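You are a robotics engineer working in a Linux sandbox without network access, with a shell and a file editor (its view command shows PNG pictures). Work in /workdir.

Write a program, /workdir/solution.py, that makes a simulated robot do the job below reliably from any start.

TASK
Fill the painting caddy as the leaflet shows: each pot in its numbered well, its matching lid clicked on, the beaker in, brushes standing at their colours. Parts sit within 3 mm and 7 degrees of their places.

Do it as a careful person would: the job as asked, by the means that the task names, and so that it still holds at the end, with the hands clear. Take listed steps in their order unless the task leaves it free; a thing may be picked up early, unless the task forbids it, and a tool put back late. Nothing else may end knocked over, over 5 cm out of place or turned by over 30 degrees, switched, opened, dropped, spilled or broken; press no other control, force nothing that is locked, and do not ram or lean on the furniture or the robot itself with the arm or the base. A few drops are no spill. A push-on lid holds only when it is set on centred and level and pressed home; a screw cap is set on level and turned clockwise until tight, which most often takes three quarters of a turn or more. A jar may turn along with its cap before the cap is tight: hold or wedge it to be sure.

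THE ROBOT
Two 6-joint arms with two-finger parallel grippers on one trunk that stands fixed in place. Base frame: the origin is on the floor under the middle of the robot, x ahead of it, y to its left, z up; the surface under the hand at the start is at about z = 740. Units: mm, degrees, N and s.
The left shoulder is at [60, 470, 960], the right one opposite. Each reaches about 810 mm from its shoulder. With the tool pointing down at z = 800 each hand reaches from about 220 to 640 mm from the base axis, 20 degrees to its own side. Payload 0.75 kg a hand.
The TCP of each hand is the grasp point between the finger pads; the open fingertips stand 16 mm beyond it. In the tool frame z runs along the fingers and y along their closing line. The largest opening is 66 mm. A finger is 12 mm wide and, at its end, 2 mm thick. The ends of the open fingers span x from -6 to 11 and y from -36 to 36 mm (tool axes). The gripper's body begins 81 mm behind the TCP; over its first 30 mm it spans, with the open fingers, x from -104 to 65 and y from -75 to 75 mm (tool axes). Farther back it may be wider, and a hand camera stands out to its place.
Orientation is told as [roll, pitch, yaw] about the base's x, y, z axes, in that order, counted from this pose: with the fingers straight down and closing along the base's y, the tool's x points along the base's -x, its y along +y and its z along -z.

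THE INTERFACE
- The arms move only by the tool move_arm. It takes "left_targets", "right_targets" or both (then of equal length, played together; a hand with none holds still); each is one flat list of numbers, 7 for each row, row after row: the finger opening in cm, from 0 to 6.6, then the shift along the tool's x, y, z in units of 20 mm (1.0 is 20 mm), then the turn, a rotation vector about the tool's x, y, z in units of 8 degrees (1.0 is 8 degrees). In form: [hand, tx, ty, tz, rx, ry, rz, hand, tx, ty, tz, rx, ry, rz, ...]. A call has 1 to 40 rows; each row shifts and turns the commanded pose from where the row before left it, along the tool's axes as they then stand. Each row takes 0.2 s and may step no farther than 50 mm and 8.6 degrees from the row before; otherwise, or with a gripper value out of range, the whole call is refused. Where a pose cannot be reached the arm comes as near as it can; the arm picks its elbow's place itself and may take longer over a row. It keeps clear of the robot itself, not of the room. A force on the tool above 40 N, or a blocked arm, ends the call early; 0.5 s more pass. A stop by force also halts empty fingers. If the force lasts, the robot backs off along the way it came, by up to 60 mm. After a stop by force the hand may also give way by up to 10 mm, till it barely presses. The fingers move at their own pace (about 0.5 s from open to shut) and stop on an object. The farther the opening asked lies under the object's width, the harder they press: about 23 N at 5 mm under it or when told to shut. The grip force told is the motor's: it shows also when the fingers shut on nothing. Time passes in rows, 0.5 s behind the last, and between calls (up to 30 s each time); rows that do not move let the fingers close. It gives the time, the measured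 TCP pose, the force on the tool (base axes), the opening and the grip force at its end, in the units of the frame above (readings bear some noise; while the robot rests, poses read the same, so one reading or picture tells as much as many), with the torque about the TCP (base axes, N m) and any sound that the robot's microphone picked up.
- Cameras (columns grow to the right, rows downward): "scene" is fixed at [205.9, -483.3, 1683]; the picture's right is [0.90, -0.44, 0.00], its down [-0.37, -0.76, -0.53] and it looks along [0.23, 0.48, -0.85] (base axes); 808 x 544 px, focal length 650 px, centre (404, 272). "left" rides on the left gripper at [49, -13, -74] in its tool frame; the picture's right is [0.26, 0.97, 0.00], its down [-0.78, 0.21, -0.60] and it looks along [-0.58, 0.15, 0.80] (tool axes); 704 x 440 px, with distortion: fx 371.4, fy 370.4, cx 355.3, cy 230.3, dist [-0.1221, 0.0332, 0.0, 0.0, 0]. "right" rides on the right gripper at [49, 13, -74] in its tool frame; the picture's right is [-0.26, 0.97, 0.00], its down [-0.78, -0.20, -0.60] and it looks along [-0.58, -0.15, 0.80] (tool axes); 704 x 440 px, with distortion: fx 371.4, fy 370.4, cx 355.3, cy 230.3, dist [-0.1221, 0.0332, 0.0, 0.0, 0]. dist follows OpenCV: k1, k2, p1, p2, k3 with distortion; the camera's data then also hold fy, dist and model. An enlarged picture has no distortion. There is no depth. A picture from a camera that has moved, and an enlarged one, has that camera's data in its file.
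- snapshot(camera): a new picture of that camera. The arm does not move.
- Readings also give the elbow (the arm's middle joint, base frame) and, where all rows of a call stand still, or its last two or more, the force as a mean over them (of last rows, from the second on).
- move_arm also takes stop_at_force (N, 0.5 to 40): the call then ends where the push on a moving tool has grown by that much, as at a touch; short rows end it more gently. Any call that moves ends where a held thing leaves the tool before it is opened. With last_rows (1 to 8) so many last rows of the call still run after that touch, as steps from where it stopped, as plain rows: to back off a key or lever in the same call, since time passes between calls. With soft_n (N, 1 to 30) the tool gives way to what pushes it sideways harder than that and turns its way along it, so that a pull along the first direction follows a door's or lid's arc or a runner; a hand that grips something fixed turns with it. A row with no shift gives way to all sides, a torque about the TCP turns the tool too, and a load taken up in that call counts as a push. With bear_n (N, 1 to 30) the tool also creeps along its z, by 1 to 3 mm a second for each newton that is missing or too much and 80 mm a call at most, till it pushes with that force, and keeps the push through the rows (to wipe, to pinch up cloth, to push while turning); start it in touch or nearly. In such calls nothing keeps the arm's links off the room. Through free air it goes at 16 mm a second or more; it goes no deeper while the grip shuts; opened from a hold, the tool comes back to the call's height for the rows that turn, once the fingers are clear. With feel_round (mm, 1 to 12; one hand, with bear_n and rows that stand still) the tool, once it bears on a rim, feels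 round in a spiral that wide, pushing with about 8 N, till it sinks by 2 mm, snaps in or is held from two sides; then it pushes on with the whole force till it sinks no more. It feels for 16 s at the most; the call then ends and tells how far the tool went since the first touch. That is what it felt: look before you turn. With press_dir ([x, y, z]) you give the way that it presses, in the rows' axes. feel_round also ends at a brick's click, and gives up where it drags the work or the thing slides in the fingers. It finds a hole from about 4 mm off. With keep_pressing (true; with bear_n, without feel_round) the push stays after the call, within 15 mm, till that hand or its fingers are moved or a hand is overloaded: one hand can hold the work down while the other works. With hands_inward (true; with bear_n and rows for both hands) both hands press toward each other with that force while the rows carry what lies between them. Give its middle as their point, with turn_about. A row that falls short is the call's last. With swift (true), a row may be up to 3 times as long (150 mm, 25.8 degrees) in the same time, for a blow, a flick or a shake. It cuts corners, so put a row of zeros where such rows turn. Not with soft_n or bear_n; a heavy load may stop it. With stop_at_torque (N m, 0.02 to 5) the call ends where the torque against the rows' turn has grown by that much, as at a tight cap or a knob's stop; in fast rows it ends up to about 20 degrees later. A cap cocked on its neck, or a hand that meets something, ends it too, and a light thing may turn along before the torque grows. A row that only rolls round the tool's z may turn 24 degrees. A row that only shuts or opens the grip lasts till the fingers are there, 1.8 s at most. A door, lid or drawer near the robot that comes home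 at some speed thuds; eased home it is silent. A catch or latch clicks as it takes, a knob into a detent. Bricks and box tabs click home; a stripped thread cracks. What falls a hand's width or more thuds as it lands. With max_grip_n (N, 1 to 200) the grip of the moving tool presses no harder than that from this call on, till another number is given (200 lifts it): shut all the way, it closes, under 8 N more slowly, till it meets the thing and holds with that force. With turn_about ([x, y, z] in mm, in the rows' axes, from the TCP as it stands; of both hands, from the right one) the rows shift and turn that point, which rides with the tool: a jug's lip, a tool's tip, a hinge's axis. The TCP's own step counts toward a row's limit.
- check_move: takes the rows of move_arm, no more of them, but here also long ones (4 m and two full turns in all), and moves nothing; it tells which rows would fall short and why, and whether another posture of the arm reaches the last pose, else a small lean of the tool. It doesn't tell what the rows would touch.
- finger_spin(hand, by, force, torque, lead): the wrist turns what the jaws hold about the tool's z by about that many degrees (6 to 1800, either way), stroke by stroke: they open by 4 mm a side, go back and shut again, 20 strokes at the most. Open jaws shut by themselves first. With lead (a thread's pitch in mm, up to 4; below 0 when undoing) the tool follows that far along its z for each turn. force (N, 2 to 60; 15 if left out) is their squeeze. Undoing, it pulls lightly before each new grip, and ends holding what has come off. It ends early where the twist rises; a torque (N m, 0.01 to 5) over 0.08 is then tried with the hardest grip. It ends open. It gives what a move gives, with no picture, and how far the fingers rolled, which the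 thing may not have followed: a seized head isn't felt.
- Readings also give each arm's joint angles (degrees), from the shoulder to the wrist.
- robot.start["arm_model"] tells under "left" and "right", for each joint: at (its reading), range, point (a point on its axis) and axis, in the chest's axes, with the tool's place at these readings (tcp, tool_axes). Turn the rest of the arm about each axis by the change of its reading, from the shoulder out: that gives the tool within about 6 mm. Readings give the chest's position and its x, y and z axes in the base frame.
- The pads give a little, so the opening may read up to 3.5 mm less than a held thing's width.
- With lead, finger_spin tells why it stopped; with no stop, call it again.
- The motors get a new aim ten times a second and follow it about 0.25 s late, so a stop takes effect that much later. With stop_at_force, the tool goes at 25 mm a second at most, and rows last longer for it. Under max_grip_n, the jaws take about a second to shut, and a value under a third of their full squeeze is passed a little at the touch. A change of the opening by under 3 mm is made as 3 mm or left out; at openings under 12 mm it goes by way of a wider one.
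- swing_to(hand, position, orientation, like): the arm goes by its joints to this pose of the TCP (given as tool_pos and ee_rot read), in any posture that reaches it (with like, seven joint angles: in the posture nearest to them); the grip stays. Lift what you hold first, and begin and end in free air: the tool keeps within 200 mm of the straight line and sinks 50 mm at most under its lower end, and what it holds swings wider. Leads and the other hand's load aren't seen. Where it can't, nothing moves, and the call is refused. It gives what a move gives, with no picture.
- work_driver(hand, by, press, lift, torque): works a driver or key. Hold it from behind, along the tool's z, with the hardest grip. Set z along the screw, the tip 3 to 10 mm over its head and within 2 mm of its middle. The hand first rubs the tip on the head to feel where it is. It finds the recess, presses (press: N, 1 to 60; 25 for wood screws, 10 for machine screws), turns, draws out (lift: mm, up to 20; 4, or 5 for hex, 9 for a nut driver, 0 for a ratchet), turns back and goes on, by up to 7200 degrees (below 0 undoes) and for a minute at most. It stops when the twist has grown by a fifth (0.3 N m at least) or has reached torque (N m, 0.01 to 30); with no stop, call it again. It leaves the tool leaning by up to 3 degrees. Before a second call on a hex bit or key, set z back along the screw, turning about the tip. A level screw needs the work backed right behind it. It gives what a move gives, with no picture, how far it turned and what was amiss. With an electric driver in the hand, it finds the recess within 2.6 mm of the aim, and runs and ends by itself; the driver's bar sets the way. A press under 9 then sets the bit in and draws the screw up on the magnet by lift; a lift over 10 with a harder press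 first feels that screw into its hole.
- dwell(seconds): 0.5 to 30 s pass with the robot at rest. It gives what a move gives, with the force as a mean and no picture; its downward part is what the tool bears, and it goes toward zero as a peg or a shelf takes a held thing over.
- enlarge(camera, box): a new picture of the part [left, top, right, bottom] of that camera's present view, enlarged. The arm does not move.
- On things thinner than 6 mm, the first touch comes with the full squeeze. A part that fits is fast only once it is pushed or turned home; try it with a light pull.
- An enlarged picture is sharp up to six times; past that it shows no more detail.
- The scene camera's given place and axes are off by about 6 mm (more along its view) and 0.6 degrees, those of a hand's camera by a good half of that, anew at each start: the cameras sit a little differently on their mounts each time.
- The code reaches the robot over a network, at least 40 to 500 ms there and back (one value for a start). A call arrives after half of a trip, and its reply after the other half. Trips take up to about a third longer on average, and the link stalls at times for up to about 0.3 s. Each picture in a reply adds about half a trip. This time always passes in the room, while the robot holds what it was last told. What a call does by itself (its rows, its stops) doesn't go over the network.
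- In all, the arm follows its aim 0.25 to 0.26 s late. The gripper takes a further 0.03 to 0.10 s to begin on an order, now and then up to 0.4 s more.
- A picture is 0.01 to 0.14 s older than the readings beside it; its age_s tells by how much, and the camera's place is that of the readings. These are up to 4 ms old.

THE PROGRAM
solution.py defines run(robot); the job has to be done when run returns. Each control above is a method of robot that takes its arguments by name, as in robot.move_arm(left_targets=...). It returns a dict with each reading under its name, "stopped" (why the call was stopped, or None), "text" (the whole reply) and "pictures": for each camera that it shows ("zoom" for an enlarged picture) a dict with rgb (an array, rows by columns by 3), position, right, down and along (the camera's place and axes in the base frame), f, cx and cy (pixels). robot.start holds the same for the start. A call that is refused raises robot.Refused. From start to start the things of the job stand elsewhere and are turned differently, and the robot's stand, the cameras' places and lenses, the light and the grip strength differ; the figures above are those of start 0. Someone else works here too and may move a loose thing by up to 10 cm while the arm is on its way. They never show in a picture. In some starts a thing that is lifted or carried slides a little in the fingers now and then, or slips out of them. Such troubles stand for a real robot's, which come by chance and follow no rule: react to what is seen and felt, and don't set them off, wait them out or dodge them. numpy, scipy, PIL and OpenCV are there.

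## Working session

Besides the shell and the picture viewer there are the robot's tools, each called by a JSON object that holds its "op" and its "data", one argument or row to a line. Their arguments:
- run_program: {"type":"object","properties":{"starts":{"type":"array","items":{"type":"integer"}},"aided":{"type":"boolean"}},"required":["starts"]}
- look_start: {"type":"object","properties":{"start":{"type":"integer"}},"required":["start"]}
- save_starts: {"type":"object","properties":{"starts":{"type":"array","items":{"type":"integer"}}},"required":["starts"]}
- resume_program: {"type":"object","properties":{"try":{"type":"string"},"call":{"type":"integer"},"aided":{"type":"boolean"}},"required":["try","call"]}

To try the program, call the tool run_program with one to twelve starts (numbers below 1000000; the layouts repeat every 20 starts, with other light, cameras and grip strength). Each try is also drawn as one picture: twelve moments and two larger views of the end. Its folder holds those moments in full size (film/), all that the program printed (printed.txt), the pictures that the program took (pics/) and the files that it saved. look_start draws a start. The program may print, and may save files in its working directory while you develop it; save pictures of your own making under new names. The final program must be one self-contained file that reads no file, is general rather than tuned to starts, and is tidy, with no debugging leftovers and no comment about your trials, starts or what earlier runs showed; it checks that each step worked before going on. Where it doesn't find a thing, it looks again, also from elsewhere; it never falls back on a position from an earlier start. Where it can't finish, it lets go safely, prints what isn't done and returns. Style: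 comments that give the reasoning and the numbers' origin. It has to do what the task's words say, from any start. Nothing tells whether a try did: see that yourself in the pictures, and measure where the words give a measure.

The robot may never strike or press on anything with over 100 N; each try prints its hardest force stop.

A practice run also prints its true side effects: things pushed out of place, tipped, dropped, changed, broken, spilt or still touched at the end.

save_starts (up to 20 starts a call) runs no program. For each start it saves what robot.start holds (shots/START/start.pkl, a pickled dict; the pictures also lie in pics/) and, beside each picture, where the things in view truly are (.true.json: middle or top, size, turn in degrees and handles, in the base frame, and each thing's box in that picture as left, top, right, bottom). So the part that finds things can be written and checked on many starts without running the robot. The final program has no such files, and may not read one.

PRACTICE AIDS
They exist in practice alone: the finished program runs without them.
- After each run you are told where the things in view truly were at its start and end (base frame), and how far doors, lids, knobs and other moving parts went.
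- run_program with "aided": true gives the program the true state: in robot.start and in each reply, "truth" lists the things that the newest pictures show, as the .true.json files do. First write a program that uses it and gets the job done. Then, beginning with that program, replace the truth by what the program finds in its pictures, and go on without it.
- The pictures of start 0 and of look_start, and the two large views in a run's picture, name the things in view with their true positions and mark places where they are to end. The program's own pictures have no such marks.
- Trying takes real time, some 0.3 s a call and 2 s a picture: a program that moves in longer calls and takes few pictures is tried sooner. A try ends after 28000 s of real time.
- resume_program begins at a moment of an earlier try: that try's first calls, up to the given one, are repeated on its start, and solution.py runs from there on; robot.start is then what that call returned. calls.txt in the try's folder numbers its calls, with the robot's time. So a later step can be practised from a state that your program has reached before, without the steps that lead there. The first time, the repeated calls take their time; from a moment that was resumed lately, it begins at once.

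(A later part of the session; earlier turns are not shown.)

```bash
cd /workdir; cat src/10_geometry.py src/20_arm.py
```

```text
import itertools
import math

import cv2
import numpy as np

cv2.setNumThreads(1)
def log(*a): pass  #D
def mark(*a, **k): pass  #D

# ---------------------------------------------------------------- geometry
# Lengths are in mm and angles in degrees throughout.

TABLE = 740.0
UP = np.array([0.0, 0.0, 1.0])
DEG = math.pi / 180


def vec(*values):
    return np.array(values, float)


def norm(v):
    return float(np.linalg.norm(v))


def unit(v):
    return v / (np.linalg.norm(v, axis=-1, keepdims=True) + 1e-12)


def cross(a, b):
    return a[..., [1, 2, 0]] * b[..., [2, 0, 1]] - a[..., [2, 0, 1]] * b[..., [1, 2, 0]]


def turn(v):
    """The rotation matrix of a rotation vector."""
    return cv2.Rodrigues(np.asarray(v, float) * DEG)[0]


def turn_vector(R):
    return cv2.Rodrigues(np.ascontiguousarray(R))[0].ravel() / DEG


def rz(a):
    c, s = math.cos(a * DEG), math.sin(a * DEG)
    return np.array([[c, -s, 0], [s, c, 0], [0, 0, 1]])


def ry(a):
    c, s = math.cos(a * DEG), math.sin(a * DEG)
    return np.array([[c, 0, s], [0, 1, 0], [-s, 0, c]])


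def bearing(v):
    return math.degrees(math.atan2(v[1], v[0]))


def wrap(a):
    return (a + 180) % 360 - 180


def angle_between(a, b):
    return math.degrees(math.atan2(norm(cross(a, b)), float(a @ b)))


def aligning(a, b):
    """The shortest turn that takes direction a to direction b."""
    return turn(unit(cross(a, b)) * angle_between(a, b))


def ring(n):
    """n unit vectors round the z axis."""
    a = (np.arange(n) + 0.5) * 2 * math.pi / n
    return np.c_[np.cos(a), np.sin(a), np.zeros(n)]


class Pose:
    """A frame: its origin p and its axes, the columns of R."""

    def __init__(self, p=(0, 0, 0), R=None):
        self.p = np.array(p, float)
        self.R = np.eye(3) if R is None else R

    def __mul__(self, other):
        return Pose(self.out(other.p), self.R @ other.R)

    def out(self, points):
        return np.asarray(points, float) @ self.R.T + self.p

    def into(self, points):
        return (np.asarray(points, float) - self.p) @ self.R

    def inverse(self):
        return Pose(-self.p @ self.R, self.R.T)

    def nudged(self, x):
        """Shifted by x[:3] and turned about its own origin by x[3:], both along the outer axes."""
        return Pose(self.p + x[:3], turn(x[3:]) @ self.R)

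    def minus(self, other):
        return np.r_[self.p - other.p, turn_vector(self.R @ other.R.T)]

    def shifted(self, d):
        return Pose(self.p + d, self.R)

    @property
    def axis(self):
        return self.R[:, 2]


class Trouble(Exception):
    """A step has not worked; the caller may try it afresh."""


# ---------------------------------------------------------------- the arms
# Link lengths and joint ranges are those of robot.start["arm_model"]. Joints are counted as on
# the right arm: waist, shoulder, elbow, forearm roll, wrist pitch, wrist roll.

UPPER_ARM, FOREARM, HAND = vec(60, 0, 300), 300.0, 199.7
JOINT_LOW = vec(-175, -104, 12, -175, -105, -175)     # under 12 the elbow would bend backward
JOINT_HIGH = vec(175, 70, 178, 175, 126, 175)
FINGERS_DOWN = np.diag([-1.0, 1.0, -1.0])
OPEN = 66.0
STIFFNESS = vec(2, 4.3, 4.8, 1, 1.6, 0.5)             # N m a degree, measured by pressing on things


def camera_mount(sign):
    """The nominal hand camera in the tool frame: columns right, down, along."""
    axes = np.array([[-0.2560 * sign, 0.9667, 0], [-0.7757, -0.2053 * sign, -0.5967],
                     [-0.5769, -0.1528 * sign, 0.8024]]).T
    u, _, v = np.linalg.svd(axes)
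    return Pose((48.7, 12.85 * sign, -73.7), u @ v)


def chain(shoulder, q):
    """The tool's pose at joint angles q, each joint's axis, and a point on each axis."""
    waist = rz(q[0])
    forearm = waist @ ry(q[1] + q[2])
    rolled = forearm @ rz(q[3])
    R = rolled @ ry(q[4]) @ rz(q[5])
    elbow = shoulder + waist @ ry(q[1]) @ UPPER_ARM
    wrist = elbow + FOREARM * forearm[:, 2]
    axes = np.array([UP, waist[:, 1], waist[:, 1], forearm[:, 2], rolled[:, 1], R[:, 2]])
    return Pose(wrist + HAND * R[:, 2], R), axes, np.array([shoulder, shoulder, elbow, wrist, wrist, wrist])


def jacobian(point, axes, pivots):
    """Shift of a point (rows 0-2) and turn (rows 3-5) for one degree of each joint."""
    return np.vstack([cross(axes, point - pivots).T * DEG, axes.T])


class Arm:
    """One arm. Its methods deal in true joint angles and poses: readings plus calibrated offsets."""

    def __init__(self, robot, side):
        self.robot, self.side = robot, side
        self.sign = 1 if side == "right" else -1
        self.shoulder = vec(60, -470 * self.sign, 960)
        self.offsets = np.zeros(6)
        self.mount = camera_mount(self.sign)
        self.opening = OPEN
        self.slip = np.zeros(6)             # the way each joint last moved
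        self.band_gain = np.ones(6)
        self.clicked = False
        self.held = None                    # the thing in the fingers
        self.hold = None                    # its pose in the tool frame
        self.read(robot.start)
        self.command = self.q_read - self.droop(self.q_read)[0]

    def read(self, reply):
        """Joint angles are told to 0.1 degree only, a millimetre at the hand: the pose refines them."""
        told = np.array(reply[self.side + "_joint angles"], float)[[0, 1, 3, 4, 5, 6]]
        told[[0, 3, 5]] *= self.sign
        roll, pitch, yaw = reply[self.side + "_ee_rot"]
        pose = Pose(reply[self.side + "_tool_pos"], rz(yaw) @ ry(pitch) @ turn((roll, 0, 0)) @ FINGERS_DOWN)
        tool, axes, pivots = chain(self.shoulder, told)
        J = jacobian(tool.p, axes, pivots)
        self.q_read = told + np.linalg.solve(J.T @ J + np.eye(6), J.T @ pose.minus(tool))
        self.width = reply[self.side + "_grip_width"]
        self.force = np.array(reply.get(self.side + "_mean force", reply[self.side + "_wrist_force"]), float)

    @property
    def q(self):
        return self.q_read + self.offsets

    def tool(self, q=None):
        return chain(self.shoulder, self.q if q is None else q)[0]

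    def eye(self, q=None):
        return self.tool(q) * self.mount

    # ---- postures

    def joints(self, pose):
        """Joint angles for a pose of the tool, the elbow up; None if it is out of reach."""
        d = pose.out((0, 0, -HAND)) - self.shoulder
        out, span, upper = norm(d[:2]), norm(d), norm(UPPER_ARM)
        if out < 60 or not 100 < span < upper + FOREARM:
            return None
        line = math.degrees(math.atan2(out, d[2]))
        upper_angle = line - math.degrees(math.acos((span ** 2 + upper ** 2 - FOREARM ** 2) / (2 * span * upper)))
        fore_angle = line + math.degrees(math.acos((span ** 2 + FOREARM ** 2 - upper ** 2) / (2 * span * FOREARM)))
        shoulder = upper_angle - math.degrees(math.atan2(UPPER_ARM[0], UPPER_ARM[2]))
        wrist = (rz(bearing(d)) @ ry(fore_angle)).T @ pose.R
        roll = (bearing(wrist[:, 2]) + 90) % 180 - 90
        wrist = rz(-roll) @ wrist
        return vec(bearing(d), shoulder, fore_angle - shoulder, roll,
                   bearing(wrist[[2, 0], 2]), bearing(wrist[1, [1, 0]]))

    def posture(self, point, lean, grip=(0, 0, 0), swing=0.0, roll=0.0):
        """Joint angles that put the tool's point `grip` at `point`. The tool leans away from the shoulder
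        by `lean`, is turned about the vertical by `swing` and about its own axis by `roll`."""
        R = ry(180 - lean) @ rz(roll)
        d = point - self.shoulder
        aside = math.degrees(math.asin(np.clip((R @ grip)[1] / norm(d[:2]), -1, 1)))
        R = rz(bearing(d) - aside + swing) @ R
        return self.joints(Pose(point - R @ grip, R))

    def raised(self, q, height):
        """Posture q lifted to about that height by the shoulder alone, which is always within reach;
        the wrist keeps the tool's lean."""
        tool = self.tool(q)
        if tool.p[2] >= height:
            return q
        wrist = tool.out((0, 0, -HAND)) - self.shoulder
        high = min(wrist[2] + height - tool.p[2], 0.8 * norm(wrist))
        lifted = rz(bearing(wrist)) @ vec(math.sqrt(norm(wrist) ** 2 - high ** 2), 0, high)
        if abs(q[3]) < 0.5 or abs(q[4]) > 12:
            return self.joints(tool.shifted(lifted - wrist))
        return self.solve(q, tool.shifted(lifted - wrist), free=0.1)

    def solve(self, q, goal, grip=(0, 0, 0), free=1.0):
        """Joint angles near q that put the point `grip` where it is with the tool at `goal`, and turn
        the tool as there. With a small `free` the turn about the vertical matters little, as for round
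        things; that spares the forearm wide swings where the wrist is nearly straight."""
        q, target = q.copy(), goal.out(grip)
        weight = vec(1, 1, 1, 2, 2, 2 * free)
        roll = q[3]
        for _ in range(25):
            tool, axes, pivots = chain(self.shoulder, q)
            point = tool.out(grip)
            J = jacobian(point, axes, pivots) * weight[:, None]
            error = np.r_[target - point, turn_vector(goal.R @ tool.R.T)] * weight
            H, g = J.T @ J + 1e-3 * np.eye(6), J.T @ error
            H[3, 3] += 0.01
            g[3] += 0.01 * (roll - q[3])
            step = np.linalg.solve(H, g)
            q += step * min(1.0, 12 / (abs(step).max() + 1e-9))
            if abs(step).max() < 0.005:
                break
        return q

    def spare(self, q):
        """How many degrees posture q stays inside the joints' ranges."""
        if q is None:
            return -99.0
        told = q - self.offsets
        return float(min((told - JOINT_LOW).min(), (JOINT_HIGH - told).min(), (q[2] - JOINT_LOW[2]) / 3))

    def line(self, q, shift, grip=(0, 0, 0), step=6.0):
        """Postures along a straight shift of the tool from posture q, the end included."""
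        start, n = self.tool(q), max(1, math.ceil(norm(shift) / step))
        path = []
        for i in range(1, n + 1):
            q = self.solve(q, start.shifted(np.asarray(shift, float) * i / n), grip, free=0.3)
            path.append(q)
        return path

    def sweep(self, q0, q1, step=40.0):
        """Postures from q0 to q1, joint by joint, easing in and out so that a load is not jolted."""
        tools = [self.tool(q0 + (q1 - q0) * t) for t in np.linspace(0, 1, 5)]
        moves = np.array([b.minus(a) for a, b in zip(tools, tools[1:])])
        rows = 4 * max(np.linalg.norm(moves[:, :3], axis=1).max() / step,
                       np.linalg.norm(moves[:, 3:], axis=1).max() / 7.5)
        n = math.ceil(rows) + (2 if rows > 1 else 0)
        pace = np.minimum(1, np.minimum(np.arange(1, n + 1), np.arange(n, 0, -1)) / 3)
        return [q0 + (q1 - q0) * t for t in np.cumsum(pace) / pace.sum()] if n else [q1]

    # ---- driving soft joints

    def droop(self, q):
        """How far each joint sags beyond its command, and half the width of its friction band.
        Both were measured in slow to-and-fro moves; they grow with the links' level reach."""
        upper = norm(UPPER_ARM) * math.sin((q[1] + 11.3) * DEG)
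        fore = FOREARM * math.sin((q[1] + q[2]) * DEG)
        hand = HAND * math.sin((q[1] + q[2] + q[4]) * DEG)
        sag = vec(0, 0.0033 * upper + 0.0018 * fore + 0.0009 * hand, 0.0017 * fore + 0.0005 * hand,
                  0, 0.002 * hand, 0)
        band = vec(0.27, 0.27, 0.27, 0.17, 0.15, 0.2) + 0.42 * abs(sag)
        return sag, band * self.band_gain

    def lead(self, q, force, grip):
        """What to add to the commands at posture q for the point `grip` to push with `force`."""
        tool, axes, pivots = chain(self.shoulder, q)
        return jacobian(tool.out(grip), axes, pivots)[:3].T @ force / DEG / 1000 / STIFFNESS

    def follow(self, path, opening=None, touching=False, lead=0.0):
        """Pass through the postures, a row each. A joint trails its command by its friction band,
        so the command leads by as much in the way the joint is going. `lead` adds to every command."""
        if opening is not None:
            self.opening = opening
        start, last, commands = self.q_read, self.q_read, []
        for q in path:
            q = q - self.offsets
            sag, band = self.droop(q)
            moving = abs(q - last) > 0.025
            self.slip = np.where(moving, np.sign(q - last), self.slip)
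            last = np.where(moving, q, last)
            commands.append(q - sag + band * self.slip + lead)
        self.send(commands + commands[-1:])
        if not touching:
            self.learn(start, self.slip)

    def learn(self, start, slip):
        """Rows are relative, so the command is known only by reckoning. A joint that has just slid lies
        at the edge of its friction band, which tells where its command really is."""
        sag, band = self.droop(self.q_read)
        slid = (self.q_read - start) * slip > 0.08
        miss = self.q_read - sag + band * slip - self.command
        outside = np.sign(miss) * np.maximum(0, abs(self.q_read - sag - self.command) - band - 0.1)
        self.command = self.command + np.where(slid, 0.5 * miss, 0.7 * outside)
        self.band_gain = np.clip(self.band_gain - 0.08 * slid * np.clip(miss * slip / band, -1, 1), 0.5, 1.6)

    def send(self, commands):
        """Play joint commands as rows within the limits of 50 mm and 8.6 degrees."""
        rows, q = [], self.command
        pose = chain(self.shoulder, q)[0]
        for goal in commands:
            goal = np.clip(goal, JOINT_LOW + 0.3, JOINT_HIGH - 0.3)
            move = chain(self.shoulder, goal)[0].minus(pose)
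            n = max(1, math.ceil(max(norm(move[:3]) / 45, norm(move[3:]) / 8)))
            for i in range(1, n + 1):
                there = chain(self.shoulder, q + (goal - q) * i / n)[0]
                rows.append([self.opening / 10, *(pose.into(there.p) / 20), *(turn_vector(pose.R.T @ there.R) / 8)])
                pose = there
            q = goal
        self.command = q
        for i in range(0, len(rows), 40):
            reply = self.robot.move_arm(**{self.side + "_targets": [float(v) for row in rows[i:i + 40] for v in row]})
            self.read(reply)
            self.clicked |= "click" in reply["text"]
            if any(w in reply["text"] for w in ("click", "sound", "thud", "reach")): log("TEXT", [l for l in reply["text"].splitlines() if any(w in l for w in ("click", "sound", "thud", "reach"))])  #D
            if reply["stopped"] or "out of reach" in reply["text"]:
                # The robot has set its command back to about where the arm stands.
                self.command = self.q_read - self.droop(self.q_read)[0]
                self.slip = np.zeros(6)
                raise Trouble(reply["stopped"] or "out of reach")

    def shift(self, by, grip=(0, 0, 0), step=12.0, **how):
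        self.follow(self.line(self.q, by, grip, step), **how)

    def relax(self):
        """Take all push out of the commands, so that the hand does not jump when it lets go."""
        self.send([self.q_read - self.droop(self.q_read)[0]])

    def set_fingers(self, opening):
        """A row that only works the grip lasts till the fingers are there."""
        self.opening = opening
        self.send([self.command])

    def settle(self, q, grip=(0, 0, 0), within=0.7, tries=6, weight=(1, 1, 1)):
        """Trim the point `grip` to where posture q has it; give what is left of the error."""
        goal = self.tool(q)
        for attempt in range(tries + 1):
            tool, axes, pivots = chain(self.shoulder, self.q)
            error = goal.out(grip) - tool.out(grip)
            tilt = turn_vector(goal.R @ tool.R.T)
            if attempt == tries or (norm(error * weight) < within and norm(tilt[:2]) < 1.2):
                return error
            if norm(tilt[:2]) > 1.0 or norm(error) > 6:
                step = self.solve(self.q, goal, grip, free=0.1) - self.q
            else:
                # The wrist's small joints move in jerks; the three large ones do the fine work.
                J = jacobian(tool.out(grip), axes, pivots)[:3, :3]
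                step = np.r_[np.linalg.solve(J.T @ J + 0.3 * np.eye(3), J.T @ error), 0, 0, 0]
            self.creep(step)

    def creep(self, step):
        """A small step: a joint going on its way needs just that step, one turning back crosses its band."""
        start = self.q_read
        sag, band = self.droop(start)
        way = np.where(abs(step) > 0.025, np.sign(step), 0)
        ahead = (self.command + sag - start) * way
        lead = np.where(way == self.slip, np.clip(ahead, band - 0.1, band + 0.3), band - 0.05)
        command = np.where(way != 0, start + step - sag + lead * way, self.command)
        self.slip = np.where(way != 0, way, self.slip)
        self.send([command])
        self.learn(start, way)
```

```bash
cd /workdir; cat src/30_camera.py src/40_caddy.py
```

```text
# ---------------------------------------------------------------- pictures

def finger_corners(width, side, back):
    """A finger's section `back` mm behind its tip. It is a wedge, as measured in the hand's pictures."""
    x = (-1.0 - 0.352 * back, 8.8 + 0.203 * back)
    y = (width / 2 + 0.096 * back, width / 2 + 2.2 + 0.425 * back)
    return np.array([[a, side * b, 16 - back] for a in x for b in y])


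class View:
    """One picture, with the pose of its camera in the base frame."""

    def __init__(self, picture, pose):
        self.pose = pose
        self.rgb = cv2.GaussianBlur(np.asarray(picture["rgb"], np.float32), (0, 0), 0.8)
        self.size = vec(*self.rgb.shape[1::-1])
        self.focal = vec(picture["f"], picture.get("fy", picture["f"]))
        self.centre = vec(picture["cx"], picture["cy"])
        self.k = np.asarray(picture.get("dist", (0, 0)), float)[:2]
        self.hidden = np.zeros(self.rgb.shape[:2], np.uint8)

    def project(self, points, pose=None):
        c = (pose or self.pose).into(points)
        xy = np.clip(c[..., :2] / np.maximum(c[..., 2:], 1.0), -3, 3)
        r2 = (xy ** 2).sum(-1, keepdims=True)
        return self.centre + self.focal * xy * (1 + self.k[0] * r2 + self.k[1] * r2 ** 2)

    def sample(self, pixels, image=None, outside=None):
        pixels = np.asarray(pixels, np.float32)
        grid = pixels if pixels.ndim == 3 else pixels.reshape(1, -1, 2)
        mode = cv2.BORDER_REPLICATE if outside is None else cv2.BORDER_CONSTANT
        values = cv2.remap(self.rgb if image is None else image, grid, None, cv2.INTER_LINEAR,
                           borderMode=mode, borderValue=outside or 0)
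        return values if pixels.ndim == 3 else values[0]

    def clear(self, pixels):
        """Whether the pixels lie in the picture and are not covered by the hand."""
        return self.sample(pixels, self.hidden, outside=255) == 0

    def hide(self, points, pose=None, margin=3):
        """Cover the hull of some points."""
        hull = cv2.convexHull(np.round(self.project(points, pose)).astype(np.int32))
        cv2.fillConvexPoly(self.hidden, hull, 255)
        cv2.polylines(self.hidden, [hull], True, 255, 2 * margin)

    def hide_fingers(self, mount, width):
        for side in (1, -1):
            for back in range(0, 70, 10):
                self.hide(np.vstack([finger_corners(width, side, b) for b in (back, back + 10)]), mount)
            # From 50 mm behind the tip the finger widens into its root.
            root = [(x, side * (width / 2 + y), z) for x in (-22, 23) for y in (4, 42) for z in (-37, -62)]
            self.hide(np.array(root, float), mount)

    def plan(self, centre, half, step, pose=None):
        """The picture as seen from above on the level plane through `centre`: colours, what is
        visible, and the point at each cell."""
        x, y = (np.arange(-h, h + step / 2, step) for h in half)
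        points = centre + np.stack(np.broadcast_arrays(x[:, None], y[None, :], 0.0), -1)
        pixels = self.project(points, pose)
        ahead = (pose or self.pose).into(points)[..., 2] > 20
        return self.sample(pixels), self.clear(pixels) & ahead, points


def brightness(rgb):
    return rgb @ np.float32([0.3, 0.5, 0.2])


def darker(profiles):
    """Edge strength where the picture darkens along the profiles, as a share of its brightness."""
    light = brightness(profiles)
    return -2 * np.gradient(light, axis=1) / (light.mean(1, keepdims=True) + 12)


def paler(profiles):
    """Edge strength where the picture turns white along the profiles: its weakest channel rises."""
    return 2 * np.gradient(profiles.min(2), axis=1) / (profiles.max(2).mean(1, keepdims=True) + 12)


def changing(profiles):
    """Edge strength for any change of colour."""
    return 1.3 * np.linalg.norm(np.gradient(profiles, axis=1), axis=2) / (profiles.max(2).mean(1, keepdims=True) + 12)


def find_edges(view, pixels, normals, reach, strength):
    """The best edge within `reach` pixels along each normal: found or not, and its pixel."""
    s = np.arange(-reach - 0.5, reach + 0.75, 0.5)
    along = pixels[:, None] + s[None, :, None] * normals[:, None]
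    edge = strength(view.sample(along))
    peak = (edge[:, 1:-1] >= edge[:, :-2]) & (edge[:, 1:-1] >= edge[:, 2:])
    score = edge[:, 1:-1] * peak * view.clear(along)[:, 1:-1] * np.exp(-0.5 * (s[1:-1] / reach) ** 2)
    k, i = score.argmax(1) + 1, np.arange(len(pixels))
    a, b, c = edge[i, k - 1], edge[i, k], edge[i, k + 1]
    offset = s[k] + 0.25 * np.clip((a - c) / np.minimum(a - 2 * b + c, -1e-6), -2, 2)
    return score.max(1) > 0.02, pixels + offset[:, None] * normals


class Fit:
    """A pose fitted to edges: how many of the model's visible points agree, and the information matrix."""

    def __init__(self, pose, agree, visible, information):
        self.pose, self.agree, self.visible, self.information = pose, agree, visible, information
        self.share = agree / max(visible, 1)


def fit_edges(views, pose, outline, spread, reaches, prior=None):
    """Fit a body's pose to its edges in the views.

    outline(pose, view) gives edge points and tangents in the base frame and the kind of edge to look
    for; seen from the camera, the body's inside is left of the tangent. `spread` is how far the pose is
    expected to be from `prior` (shift and turn along the base axes)."""
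    prior, hold = prior or pose, np.diag(1 / np.asarray(spread, float) ** 2)
    agree, visible, information = 0, 0, np.zeros((6, 6))
    for reach in reaches:
        matches, visible = [], 0
        for view in views:
            points, tangents, strength = outline(pose, view)
            pixels = view.project(points)
            normals = unit(view.project(points + 0.1 * tangents) - pixels)[:, ::-1] * (1, -1)
            shown = view.clear(pixels) & (view.pose.into(points)[:, 2] > 15)
            found, at = find_edges(view, pixels, normals, reach, strength)
            visible += int(shown.sum())
            found &= shown
            matches.append((view, pose.into(points[found]), at[found], normals[found]))
        if sum(len(m[1]) for m in matches) < 8:
            return Fit(pose, 0, visible, np.zeros((6, 6)))
        for _ in range(3):
            misses, slopes = [], []
            for view, body, at, normals in matches:
                points = pose.out(body)
                pixels = view.project(points)
                slope = np.stack([((view.project(points + 0.01 * e) - pixels) * normals).sum(1) * 100
                                  for e in np.eye(3)], 1)
                misses.append(((at - pixels) * normals).sum(1))
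                slopes.append(np.c_[slope, cross(points - pose.p, slope) * DEG])
            miss, J = np.concatenate(misses), np.vstack(slopes)
            # Edges are found to about 0.3 pixel, but neighbours share their errors: count each as 1.
            weight = 1 / (1 + (miss / max(0.5, reach / 4)) ** 2)
            information = (J.T * weight) @ J
            pose = pose.nudged(np.linalg.solve(information + hold, J.T @ (weight * miss) + hold @ prior.minus(pose)))
        agree = int((abs(miss) < 1.0).sum())
    return Fit(pose, agree, visible, information)


def finger_outline(width):
    """The three edges of each finger that stand out against the background, in the tool frame."""
    points, tangents = [], []
    for side in (1, -1):
        tip, mid, far = (finger_corners(width, side, back) for back in (0, 22, 40))
        for a, b, n in ((mid[3], tip[3], 12), (tip[2], tip[0], 6), (tip[0], far[0], 12)):
            points.append(a + np.linspace(0.12, 0.88, n)[:, None] * (b - a))
            tangents.append(np.tile(unit(b - a) * side, (n, 1)))
    points, tangents = np.vstack(points), np.vstack(tangents)
    return lambda pose, view: (pose.out(points), tangents @ pose.R.T, darker)


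# ---------------------------------------------------------------- the caddy
# Its frame lies on the table under its middle: x runs from well 1 to well 4, y from the row 5-8 to the
# row 1-4. All sizes were measured in enlarged pictures.

PLATE = vec(160, 75, 30)                    # half length, half width, height
BLOCK_LOW, BLOCK_HIGH = vec(72, 22, 30), vec(160, 70, 48)
WELLS = [vec(-128 + 56 * i, y, PLATE[2]) for y in (42, -26) for i in range(4)]
BEAKER_WELL = vec(116, -30, PLATE[2])
HOLES = [vec(86 + 30 * i, 52, BLOCK_HIGH[2]) for i in range(3)]
DOTS = [hole - (0, 19, 0) for hole in HOLES]
WELL_DEPTH, HOLE_DEPTH = 14.0, 30.0        # as felt
WELL_RADIUS, BEAKER_WELL_RADIUS, HOLE_RADIUS, DOT_RADIUS = 16.5, 24.5, 4.8, 6.9


def caddy_edges(eye):
    """The caddy's edges as seen from `eye`, in its frame: points, tangents, and which are painted dots."""
    points, tangents, dots = [], [], []

    def circle(centre, radius, chamfer, depth, n):
        # The dark inside begins at the chamfer's lower edge, unless its upper edge hides that.
        out = ring(n)
        upper = centre + (radius + chamfer) * out
        hides = ((eye - upper) * out).sum(1) * depth > (eye - upper)[:, 2] * chamfer
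        points.append(np.where(hides[:, None], upper, centre + radius * out - depth * UP))
        tangents.append(cross(UP, out))
        dots.extend([depth == 0] * n)

    def border(corners, z):
        for a, b in zip(corners, corners[1:]):
            a, b = vec(*a, z), vec(*b, z)
            n = int(norm(b - a) / 5)
            points.append(a + (np.arange(n)[:, None] + 0.5) / n * (b - a))
            tangents.append(np.tile(unit(b - a), (n, 1)))
            dots.extend([False] * n)

    for well in WELLS:
        circle(well, WELL_RADIUS, 0.85, 1.25, 28)
    circle(BEAKER_WELL, BEAKER_WELL_RADIUS, 0.9, 1.25, 40)
    for hole, dot in zip(HOLES, DOTS):
        circle(hole, HOLE_RADIUS, 1.4, 1.4, 12)
        circle(dot, DOT_RADIUS, 0, 0, 14)
    (x, y, z), (x0, y0, _), (x1, y1, z1) = PLATE, BLOCK_LOW, BLOCK_HIGH
    border([(x, y0), (x, -y), (-x, -y), (-x, y), (x0, y)], z)
    border([(x0, y0), (x0, y1), (x1, y1), (x1, y0), (x0, y0)], z1)
    return np.vstack(points), np.vstack(tangents), np.array(dots)


def behind_block(points, eye):
    """Whether the line of sight to each point passes through the brush block."""
    d = eye - points
    d[abs(d) < 1e-6] = 1e-6
    t = np.stack([(BLOCK_LOW + 0.3 - points) / d, (BLOCK_HIGH - (0.3, 0.3, 2.0) - points) / d])
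    return np.maximum(t.min(0).max(1), 0) < t.max(0).min(1)


def behind_cylinder(points, eye, foot, radius, height):
    """Whether the line of sight to each point passes through an upright cylinder."""
    d, c = eye - points, foot - points
    rise = np.maximum(d[:, 2], 1e-3)
    nearest = (c[:, :2] * d[:, :2]).sum(1) / ((d[:, :2] ** 2).sum(1) + 1e-9)
    low, high = np.maximum(c[:, 2] / rise, 0), np.minimum((c[:, 2] + height) / rise, 1)
    t = np.clip(nearest, low, np.maximum(low, high))
    return (high > low) & (np.linalg.norm(t[:, None] * d[:, :2] - c[:, :2], axis=1) < radius)


def caddy_outline(covers=()):
    """The caddy's outline for fit_edges, less what the upright cylinders `covers` hide."""
    def outline(pose, view):
        eye = pose.into(view.pose.p)
        points, tangents, dots = caddy_edges(eye)
        shown = ~behind_block(points, eye)
        points = pose.out(points)
        for foot, radius, height in covers:
            shown &= ~behind_cylinder(points, view.pose.p, foot, radius + 1.5, height + 1)
        dots = dots[shown, None]
        return points[shown], tangents[shown] @ pose.R.T, lambda p: np.where(dots, changing(p), darker(p))
    return outline


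def search_caddy(view, near, doubt, covers=()):
    """Find the caddy within 140 mm and 36 degrees of the pose `near`. The camera may be tilted by
    `doubt` degrees more or less than it is thought to be."""
    step, guesses = 2.5, []
    points, tangents, dots = caddy_edges(vec(0, 0, 1e4))
    flat = ~dots & (points[:, 2] < PLATE[2] + 1)
    points, inward = points[flat], cross(UP, tangents[flat])
    tilts = [(a, b, 0) for a in (-doubt, 0, doubt) for b in (-doubt, 0, doubt)] if doubt else [(0, 0, 0)]
    for tilt, rise in itertools.product(tilts, (-10, 10) if doubt else (0,)):
        eye = view.pose.nudged(vec(0, 0, rise, *tilt))
        rgb, seen, cells = view.plan(near.p + PLATE[2] * UP, (320, 320), step, eye)
        light = cv2.GaussianBlur(np.log(brightness(rgb) + 12), (0, 0), 1.3)
        slope = np.dstack(np.gradient(light))
        slope *= (cv2.erode(seen.astype(np.uint8), np.ones((5, 5))) / (np.linalg.norm(slope, axis=2) + 0.04))[..., None]
        for yaw in bearing(near.R[:, 0]) + np.arange(-36, 37, 4):
            pattern = np.zeros((145, 145, 2), np.float32)
            cell = np.round((points @ rz(yaw).T)[:, :2] / step).astype(int) + 72
            pattern[cell[:, 0], cell[:, 1]] = -(inward @ rz(yaw).T)[:, :2]
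            _, best, _, (j, i) = cv2.minMaxLoc(cv2.matchTemplate(slope.astype(np.float32), pattern, cv2.TM_CCORR))
            found = Pose(cells[i + 72, j + 72] - PLATE[2] * UP, rz(yaw))
            guesses.append((best, view.pose * eye.inverse() * found))
    guesses.sort(key=lambda g: -g[0])
    fits = [fit_edges([view], pose, caddy_outline(covers), (30, 30, 30, 5, 5, 5), (10, 8, 6, 4, 3, 2))
            for _, pose in guesses[:8]]
    return max(fits, key=lambda f: f.agree)


# ---------------------------------------------------------------- self-calibration

class Calibration:
    """The readings are some degrees off, nearly all of it by a fixed offset in each joint and in each
    camera's mount. The caddy is a body of known shape, so every picture of it measures the camera's true
    pose. All such pictures together give the offsets, the mounts and the caddy's place by least squares.

    Unknowns: for each arm 6 joint offsets and 6 for the mount; then x, y, z and turn of the caddy for
    each spell in which it has stood still."""

    # Expected sizes of the offsets, and of the mount's shift and turn (the task's figures).
    ARM_SPREAD = vec(1.5, 1.5, 2, 3, 3, 3, 3, 3, 4, 0.3, 0.3, 0.3)
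    # What fixed offsets do not explain of a camera's pose: play and flex.
    POSE_NOISE = vec(0.45, 0.45, 0.45, 0.08, 0.08, 0.08)

    def __init__(self, arms):
        self.arms, self.sights, self.finger_sights = arms, [], []
        self.x = np.zeros(12 * len(arms))

    @property
    def caddy(self):
        return self.caddy_at(len(self.x) - 4)

    def caddy_at(self, k):
        return Pose(self.x[k:k + 3], rz(self.x[k + 3]))

    def caddy_moved(self, pose):
        self.x = np.r_[self.x, pose.p[:2], TABLE, bearing(pose.R[:, 0])]

    def add_fingers(self, arm, fit):
        """`fit` is the tool's pose as the camera shows it, with the camera at arm.mount."""
        self.finger_sights.append((arm, fit.pose.inverse() * arm.mount, self.as_camera(fit, arm.mount)))
        self.adjust()

    def add_caddy(self, arm, view, fit):
        spread = np.linalg.inv(self.as_camera(fit, view.pose) + 1e-6 * np.eye(6)) + np.diag(self.POSE_NOISE ** 2)
        self.sights.append((arm, arm.q_read, len(self.x) - 4, fit.pose.inverse() * view.pose, np.linalg.inv(spread)))
        self.adjust()

    @staticmethod
    def as_camera(fit, camera):
        """The information on a body's pose, restated for the pose of the camera that sees it."""
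        A = np.eye(6)
        A[:3, 3:] = cross(np.eye(3), fit.pose.p - camera.p).T * DEG
        return A.T @ fit.information @ A

    def adjust(self):
        for _ in range(3):
            n, x = len(self.x), self.x
            spread = np.r_[np.tile(self.ARM_SPREAD, len(self.arms)), np.tile((1e3, 1e3, 0.3, 1e3), n // 4)][:n]
            usual = np.where(spread > 100, x, np.where(np.arange(n) < 12 * len(self.arms), 0, TABLE))
            H, g = np.diag(spread ** -2.0), (usual - x) / spread ** 2

            def add(J, miss, information):
                information = information / (1 + miss @ information @ miss / 25)     # outliers count less
                H[:] += J.T @ information @ J
                g[:] += J.T @ information @ miss

            for arm, mount, information in self.finger_sights:
                k, J = 12 * self.arms.index(arm), np.zeros((6, n))
                J[:, k + 6:k + 12] = np.eye(6)
                add(J, mount.minus(arm.mount), information)
            for arm, q_read, spell, seen, information in self.sights:
                k, J = 12 * self.arms.index(arm), np.zeros((6, n))
                tool, axes, pivots = chain(arm.shoulder, q_read + arm.offsets)
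                eye, caddy = tool * arm.mount, self.caddy_at(spell)
                J[:, k:k + 6] = jacobian(eye.p, axes, pivots)
                J[:3, k + 6:k + 9] = J[3:, k + 9:k + 12] = tool.R
                J[:3, spell:spell + 3] = -np.eye(3)
                J[:, spell + 3] = -np.r_[cross(UP, eye.p - caddy.p) * DEG, UP]
                add(J, (caddy * seen).minus(eye), information)
            self.x = x + np.linalg.solve(H, g)
            for k, arm in enumerate(self.arms):
                arm.offsets = self.x[12 * k:12 * k + 6]
                arm.mount = camera_mount(arm.sign).nudged(self.x[12 * k + 6:12 * k + 12])
```

```bash
cd /workdir; cat src/50_things.py src/60_room.py
```

```text
# ---------------------------------------------------------------- the things

# The leaflet's colours for wells 1 to 8, and for the brush holes from the left.
PAINTS = ("yellow", "orange", "red", "pink", "purple", "blue", "green", "black")
HANDLES = ("teal", "white", "orange")
HUES = {"yellow": 51, "orange": 24, "red": 0, "pink": 318, "purple": 267, "blue": 216, "green": 147, "teal": 183}
NEAR, FAR, RIM = (0.12, 1), (-1, -0.35), (-0.15, 1)     # how a wall must face the camera to show an edge


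class Shape:
    """A round thing, its foot at the origin.

    rings: radius, height, where the edge shows, and +1 if it is white within, -1 if without, else 0.
    side:  radius and height at both ends of the wall, and +1 if it is white.
    mouth: the radius of the circle by which its top is found.
    patch: radius and height of a ring on which its colour is read."""

    def __init__(self, name, radius, height, mouth, patch, rings, side):
        self.name, self.radius, self.height, self.mouth, self.patch = name, radius, height, mouth, patch
        self.rings, self.side = rings, side

    def outline(self, covers=(), sunk=0.0):
        """The outline for fit_edges, less what lies under the height `sunk` or behind the `covers`."""
        def outline(pose, view):
            eye, parts = pose.into(view.pose.p), []
            out = ring(48)
            for radius, z, (low, high), white in self.rings:
                points = radius * out + z * UP
                facing = (unit(eye - points) * out).sum(1)
                shown = (facing > low) & (facing < high)
                parts.append((points[shown], cross(UP, out[shown]) * (white or 1), white))
            r0, z0, r1, z1, white = self.side
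            touch = (r0 + (r1 - r0) * (eye[2] - z0) / (z1 - z0)) / max(norm(eye[:2]), 1)
            for sign in (1, -1) if touch < 0.4 else ():
                out = rz(bearing(eye) + sign * math.degrees(math.acos(touch)))[:, 0]
                a, b = r0 * out + z0 * UP, r1 * out + z1 * UP
                t = (np.arange(z0 + 1.5, z1 - 1, 2.5)[:, None] - z0) / (z1 - z0)
                parts.append((a + t * (b - a), np.tile(unit(b - a) * sign, (len(t), 1)), white))
            points, tangents = (np.vstack([part[i] for part in parts]) for i in (0, 1))
            white = np.concatenate([np.full(len(part[0]), part[2] != 0) for part in parts])
            shown = points[:, 2] > sunk
            points = pose.out(points)
            for foot, radius, height in covers:
                shown &= ~behind_cylinder(points, view.pose.p, foot, radius + 1, height + 1)
            white = white[shown, None]
            return points[shown], tangents[shown] @ pose.R.T, lambda p: np.where(white, paler(p), changing(p))
        return outline

    def fit(self, view, pose, spread, off, covers=(), sunk=0.0):
        """Fit its pose, which may be `off` mm from `pose`."""
        scale = view.focal[0] / norm(pose.p - view.pose.p)
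        reaches = [max(2, round(off * scale * share)) for share in (1, 0.7, 0.45, 0.3, 0.2)] + [2]
        return fit_edges([view], pose, self.outline(covers, sunk), spread, reaches)

    def colours(self, view, pose, radius, z, facing=(-1, 1)):
        """The colours on a ring about its axis, where the camera sees them."""
        out = ring(24)
        points = radius * out + z * UP
        cosine = (unit(pose.into(view.pose.p) - points) * out).sum(1)
        pixels = view.project(pose.out(points))
        return view.sample(pixels)[view.clear(pixels) & (cosine > facing[0]) & (cosine < facing[1])]


# Sizes measured in enlarged pictures. A pot has a coloured body, a white neck and paint 3 mm under its rim.
POT = Shape("pot", 16, 36, 14.0, (5, 34),
            [(14.55, 36, FAR, 1), (13.7, 36, RIM, -1), (16, 28, (-0.1, 1), 1), (16, 1.3, NEAR, 0)], (16, 2, 16, 27, 0))
LID = Shape("lid", 18, 11, 17.8, (11, 11),
            [(17.75, 10.6, (-1, 0), 0), (18.05, 10.2, (0, 1), 0), (18.05, 0, NEAR, 0)], (18.05, 0, 18.05, 10, 0))
BEAKER = Shape("beaker", 26, 70, 25.2, (12, 70),
               [(26, 70, (-1, -0.05), 1), (24, 70, NEAR, -1), (23.5, 0.5, NEAR, 1)], (23.5, 0, 26, 70, 1))


def circles(view, centre, half, radius):
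    """Middles of circles of that radius on the level plane through `centre`, best first. Each cell votes
    with the direction of its edge, whatever the colours; the table's straight grain cancels out."""
    step = 1.5
    rgb, seen, cells = view.plan(centre, (half, half), step)
    logs = cv2.GaussianBlur(np.log(rgb + 15), (0, 0), 0.7)
    slope = np.gradient(logs, axis=0) + 1j * np.gradient(logs, axis=1)
    seen = cv2.erode(seen.astype(np.uint8), np.ones((3, 3))).astype(np.float32)
    votes = (slope ** 2).sum(2) / ((abs(slope) ** 2).sum(2) + 0.05 ** 2) * seen
    n = int(radius / step) + 3
    offset = (np.arange(-n, n + 1)[:, None] + 1j * np.arange(-n, n + 1)) * step + 1e-9
    band = np.exp(-0.5 * ((abs(offset) - radius) / 1.0) ** 2)
    band /= band.sum()
    pattern = band * (offset / abs(offset)) ** 2

    def matched(image, kernel):
        return cv2.filter2D(image.astype(np.float32), -1, kernel, borderType=cv2.BORDER_CONSTANT)

    shown = matched(seen, band)
    score = (matched(votes.real, pattern.real) + matched(votes.imag, pattern.imag)) / np.maximum(shown, 0.8)
    peaks = np.argwhere((score > 0.33) & (shown > 0.6) & (score >= cv2.dilate(score, np.ones((9, 9)))))
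    return sorted(((float(score[i, j]), cells[i, j]) for i, j in peaks), key=lambda peak: -peak[0])


def hue_saturation_value(rgb):
    rgb = np.asarray(rgb, np.float32)
    return np.moveaxis(cv2.cvtColor(rgb.reshape(1, -1, 3), cv2.COLOR_RGB2HSV).reshape(rgb.shape), -1, 0)


def paint_of(rgb):
    """Which paint a colour is, or None. Light and glare change a paint's brightness but hardly its hue."""
    hue, saturation, value = hue_saturation_value(rgb)
    if saturation < 0.3 and value < 140:
        return "black"
    paint = min(PAINTS[:7], key=lambda name: abs(wrap(hue - HUES[name])))
    palest = {"pink": 0.05, "yellow": 0.4, "orange": 0.55}.get(paint, 0.3)      # the wood's is 0.3 to 0.55
    return paint if abs(wrap(hue - HUES[paint])) < 25 and saturation > palest else None


def colour_of(view, shape, pose):
    """The colour of a round thing that is thought to be at `pose`; None if it does not look like one."""
    top = shape.colours(view, pose, *shape.patch)
    if len(top) < 8:
        return None
    top = np.median(top, 0)
    if shape is LID:
        # A pot's top is a circle too, but has a white rim.
        edge = np.log(shape.colours(view, pose, 15, shape.height) + 15)
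        even = len(edge) > 8 and np.percentile(abs(edge - np.log(top + 15)).max(1), 85) < 0.35
        return paint_of(top) if even else None
    wall = shape.colours(view, pose, shape.mouth + 1, shape.height - 4, (0.2, 1))
    if len(wall) > 2 and hue_saturation_value(np.median(wall, 0))[1] > 0.35:
        return None
    return paint_of(top) if shape is POT else "white"


def spot_round(view, shape, centre, half, covers=()):
    """Upright things of a shape with their feet near `centre`, as (colour, fit)."""
    for _, top in circles(view, centre + shape.height * UP, half, shape.mouth)[:24]:
        fit = shape.fit(view, Pose(top - shape.height * UP), (4, 4, 1, 0.2, 0.2, 0.01), 2.5, covers)
        if fit.share > (0.8 if shape is LID else 0.62) and fit.agree > 36:
            colour = colour_of(view, shape, fit.pose)
            if colour:
                yield colour, fit


class Brush(Shape):
    """Its z axis runs from the handle's end to the bristles."""

    # Radii along it, measured in enlarged pictures. The painted handle ends at 122 mm.
    ALONG = vec(0, 0.5, 1, 2, 3, 34, 60, 96, 122, 142, 146, 160)
    RADII = vec(2.4, 3.2, 3.6, 4.15, 4.45, 4.5, 6.5, 6.5, 3.8, 3.2, 3.7, 0.3)

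    def __init__(self):
        super().__init__("brush", 6.5, 160, None, None, None, None)

    def outline(self, covers=(), sunk=0.0):
        def outline(pose, view):
            eye = pose.into(view.pose.p)
            s = np.arange(4.5, 120, 3.0)
            radius = np.interp(s, self.ALONG, self.RADII)
            slope = (np.interp(s + 0.1, self.ALONG, self.RADII) - radius) * 10
            aside = unit(cross(UP, eye))
            points = [s[:, None] * UP + sign * radius[:, None] * aside for sign in (1, -1)]
            tangents = [sign * UP + slope[:, None] * aside for sign in (1, -1)]
            # The rounded end: its outermost point in each direction across the line of sight.
            down = unit(cross(aside, eye)) * -np.sign(cross(aside, eye)[2])
            for angle in np.radians(np.arange(-60, 61, 10)):
                out = math.cos(angle) * down + math.sin(angle) * aside
                k = np.argmax(self.ALONG[:5] * out[2] + self.RADII[:5] * norm(out[:2]))
                points.append([self.ALONG[k] * UP + self.RADII[k] * unit(out * (1, 1, 0))])
                tangents.append([unit(cross(eye, out))])
            points, tangents = np.vstack(points), np.vstack(tangents)
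            shown = points[:, 2] > sunk - 0.1
            points = pose.out(points)
            for foot, radius, height in covers:
                shown &= ~behind_cylinder(points, view.pose.p, foot, radius + 1, height + 1)
            return points[shown], tangents[shown] @ pose.R.T, changing
        return outline


BRUSH = Brush()


def lying(end, direction):
    """The pose of a brush that lies with its handle's end at `end`, pointing that way."""
    return Pose(end, rz(direction) @ ry(90))


def looks_like(rgb, seen, colour):
    """Which cells of a plan have a handle's colour."""
    hue, saturation, value = hue_saturation_value(rgb)
    if colour == "white":
        return seen & (saturation < 0.2) & (value > 115)
    if colour == "orange":
        # In warm light the wood comes close: the handle is the redder of the two.
        wood = hue[seen & (hue > 20) & (hue < 55) & (saturation > 0.3)]
        return seen & (hue > 10) & (hue < np.median(np.r_[wood, 36]) - 5) & (saturation > 0.6) & (value > 105)
    return seen & (abs(hue - HUES[colour]) < 20) & (saturation > 0.25)


def spot_brush(view, colour, centre, half):
    """A lying brush with its axis at the height of `centre`: a bar of its colour that is clear on both sides."""
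    step, n = 2.0, 36
    rgb, seen, cells = view.plan(centre, (half, half), step)
    like = looks_like(rgb, seen, colour).astype(np.float32)
    if like.sum() < 120:
        return None
    grid = np.stack(np.meshgrid(*[np.arange(-n, n + 1) * step] * 2, indexing="ij"), -1)
    best = (0.5, None, None)
    for direction in range(0, 360, 5):
        along, across = np.moveaxis(grid @ rz(direction)[:2, :2] + (61, 0), -1, 0)
        out = np.maximum(abs(across) - np.interp(along, BRUSH.ALONG, BRUSH.RADII), -along) + 99 * (along > 122)
        inside, outside = out < 0, (out > 2) & (out < 7)
        pattern = (inside / inside.sum() - outside / outside.sum()).astype(np.float32)
        _, score, _, (j, i) = cv2.minMaxLoc(cv2.filter2D(like, -1, pattern, borderType=cv2.BORDER_CONSTANT))
        if score > best[0]:
            best = (score, cells[i, j], direction)
    _, middle, direction = best
    if middle is None:
        return None
    # The handle is nearly the same both ways round; only the fitted edges tell its ends apart.
    fits = [BRUSH.fit(view, lying(middle - (61 + more) * rz(way)[:, 0], way), (6, 6, 1.5, 0.5, 0.5, 4), 4)
            for way in (direction, direction + 180) for more in (0, 10, -10)]
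    fit = max(fits, key=lambda f: f.agree)
    return fit if fit.share > 0.84 and fit.agree > 55 else None


class Thing:
    def __init__(self, shape, colour, place):
        self.shape, self.colour = shape, colour
        self.place = place          # where its foot belongs, in the caddy's frame
        self.pose = None            # where it was last seen or put
        self.seen_from = math.inf   # from how far
        self.placed = False

    def __str__(self):
        return f"{self.colour} {self.shape.name}"


# ---------------------------------------------------------------- keeping clear

def hand_points(arm, opening):
    """Points on the outside of the hand, in the tool frame; the first 32 are on the slim part of the fingers."""
    points = [finger_corners(opening, side, back) for back in (0, 9, 19, 30, 40, 50) for side in (1, -1)]
    points.append([(x, side * (opening / 2 + y), z) for x in (-22, 23) for y in (6, 42) for z in (-37, -62)
                   for side in (1, -1)])
    points.append([(x, y, -81) for x in (-25, 25) for y in range(-75, 76, 15)])                    # the rail
    points.append([(x, 13 * arm.sign + y, z) for x, z in ((42, -62), (57, -69), (66, -82), (55, -110))
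                   for y in (-10, 0, 10)])                                                         # the camera
    points.append([(x, y, z) for x in (-45, -65, -85, -104) for y in (-22, 0, 22) for z in (-81, -111)])  # a box
    points.append([(x, y, z) for x in (-35, 35) for y in (-35, 0, 35) for z in (-140, -200)])      # the wrist
    return np.vstack(points).astype(float)


def body_points(shape):
    if shape is BRUSH:
        return np.vstack([ring(4) * np.interp(s, BRUSH.ALONG, BRUSH.RADII) + s * UP for s in range(0, 161, 10)])
    return np.vstack([ring(12) * shape.radius + z * UP for z in (0, shape.height)] + [vec(0, 0, 0)])


class Room:
    """What stands on the table, as upright cylinders (foot, radius, height) and boxes (frame, low, high)."""

    def __init__(self, cylinders, boxes):
        self.cylinders, self.boxes = cylinders, boxes

    def gap(self, points, table=True):
        """How far the nearest of the points is from anything; below 0 it is inside."""
        gap = points[:, 2].min() - TABLE if table else 999.0
        for foot, radius, height in self.cylinders:
            d = points - foot
            gap = min(gap, np.maximum(np.hypot(d[:, 0], d[:, 1]) - radius, d[:, 2] - height).min())
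        for frame, low, high in self.boxes:
            d = frame.into(points)
            gap = min(gap, np.maximum((low - d)[:, :2].max(1), (d - high).max(1)).min())
        return float(gap)

    def gap_along(self, arm, path, points):
        """The least gap of points that ride with the tool along a path of postures."""
        path = path[:1] + [a + (b - a) * t for a, b in zip(path, path[1:]) for t in (1 / 3, 2 / 3, 1)]
        return self.gap(np.vstack([arm.tool(q).out(points) for q in path]))


def caddy_boxes(caddy):
    return [(caddy, -PLATE, PLATE), (caddy, BLOCK_LOW, BLOCK_HIGH)]
```

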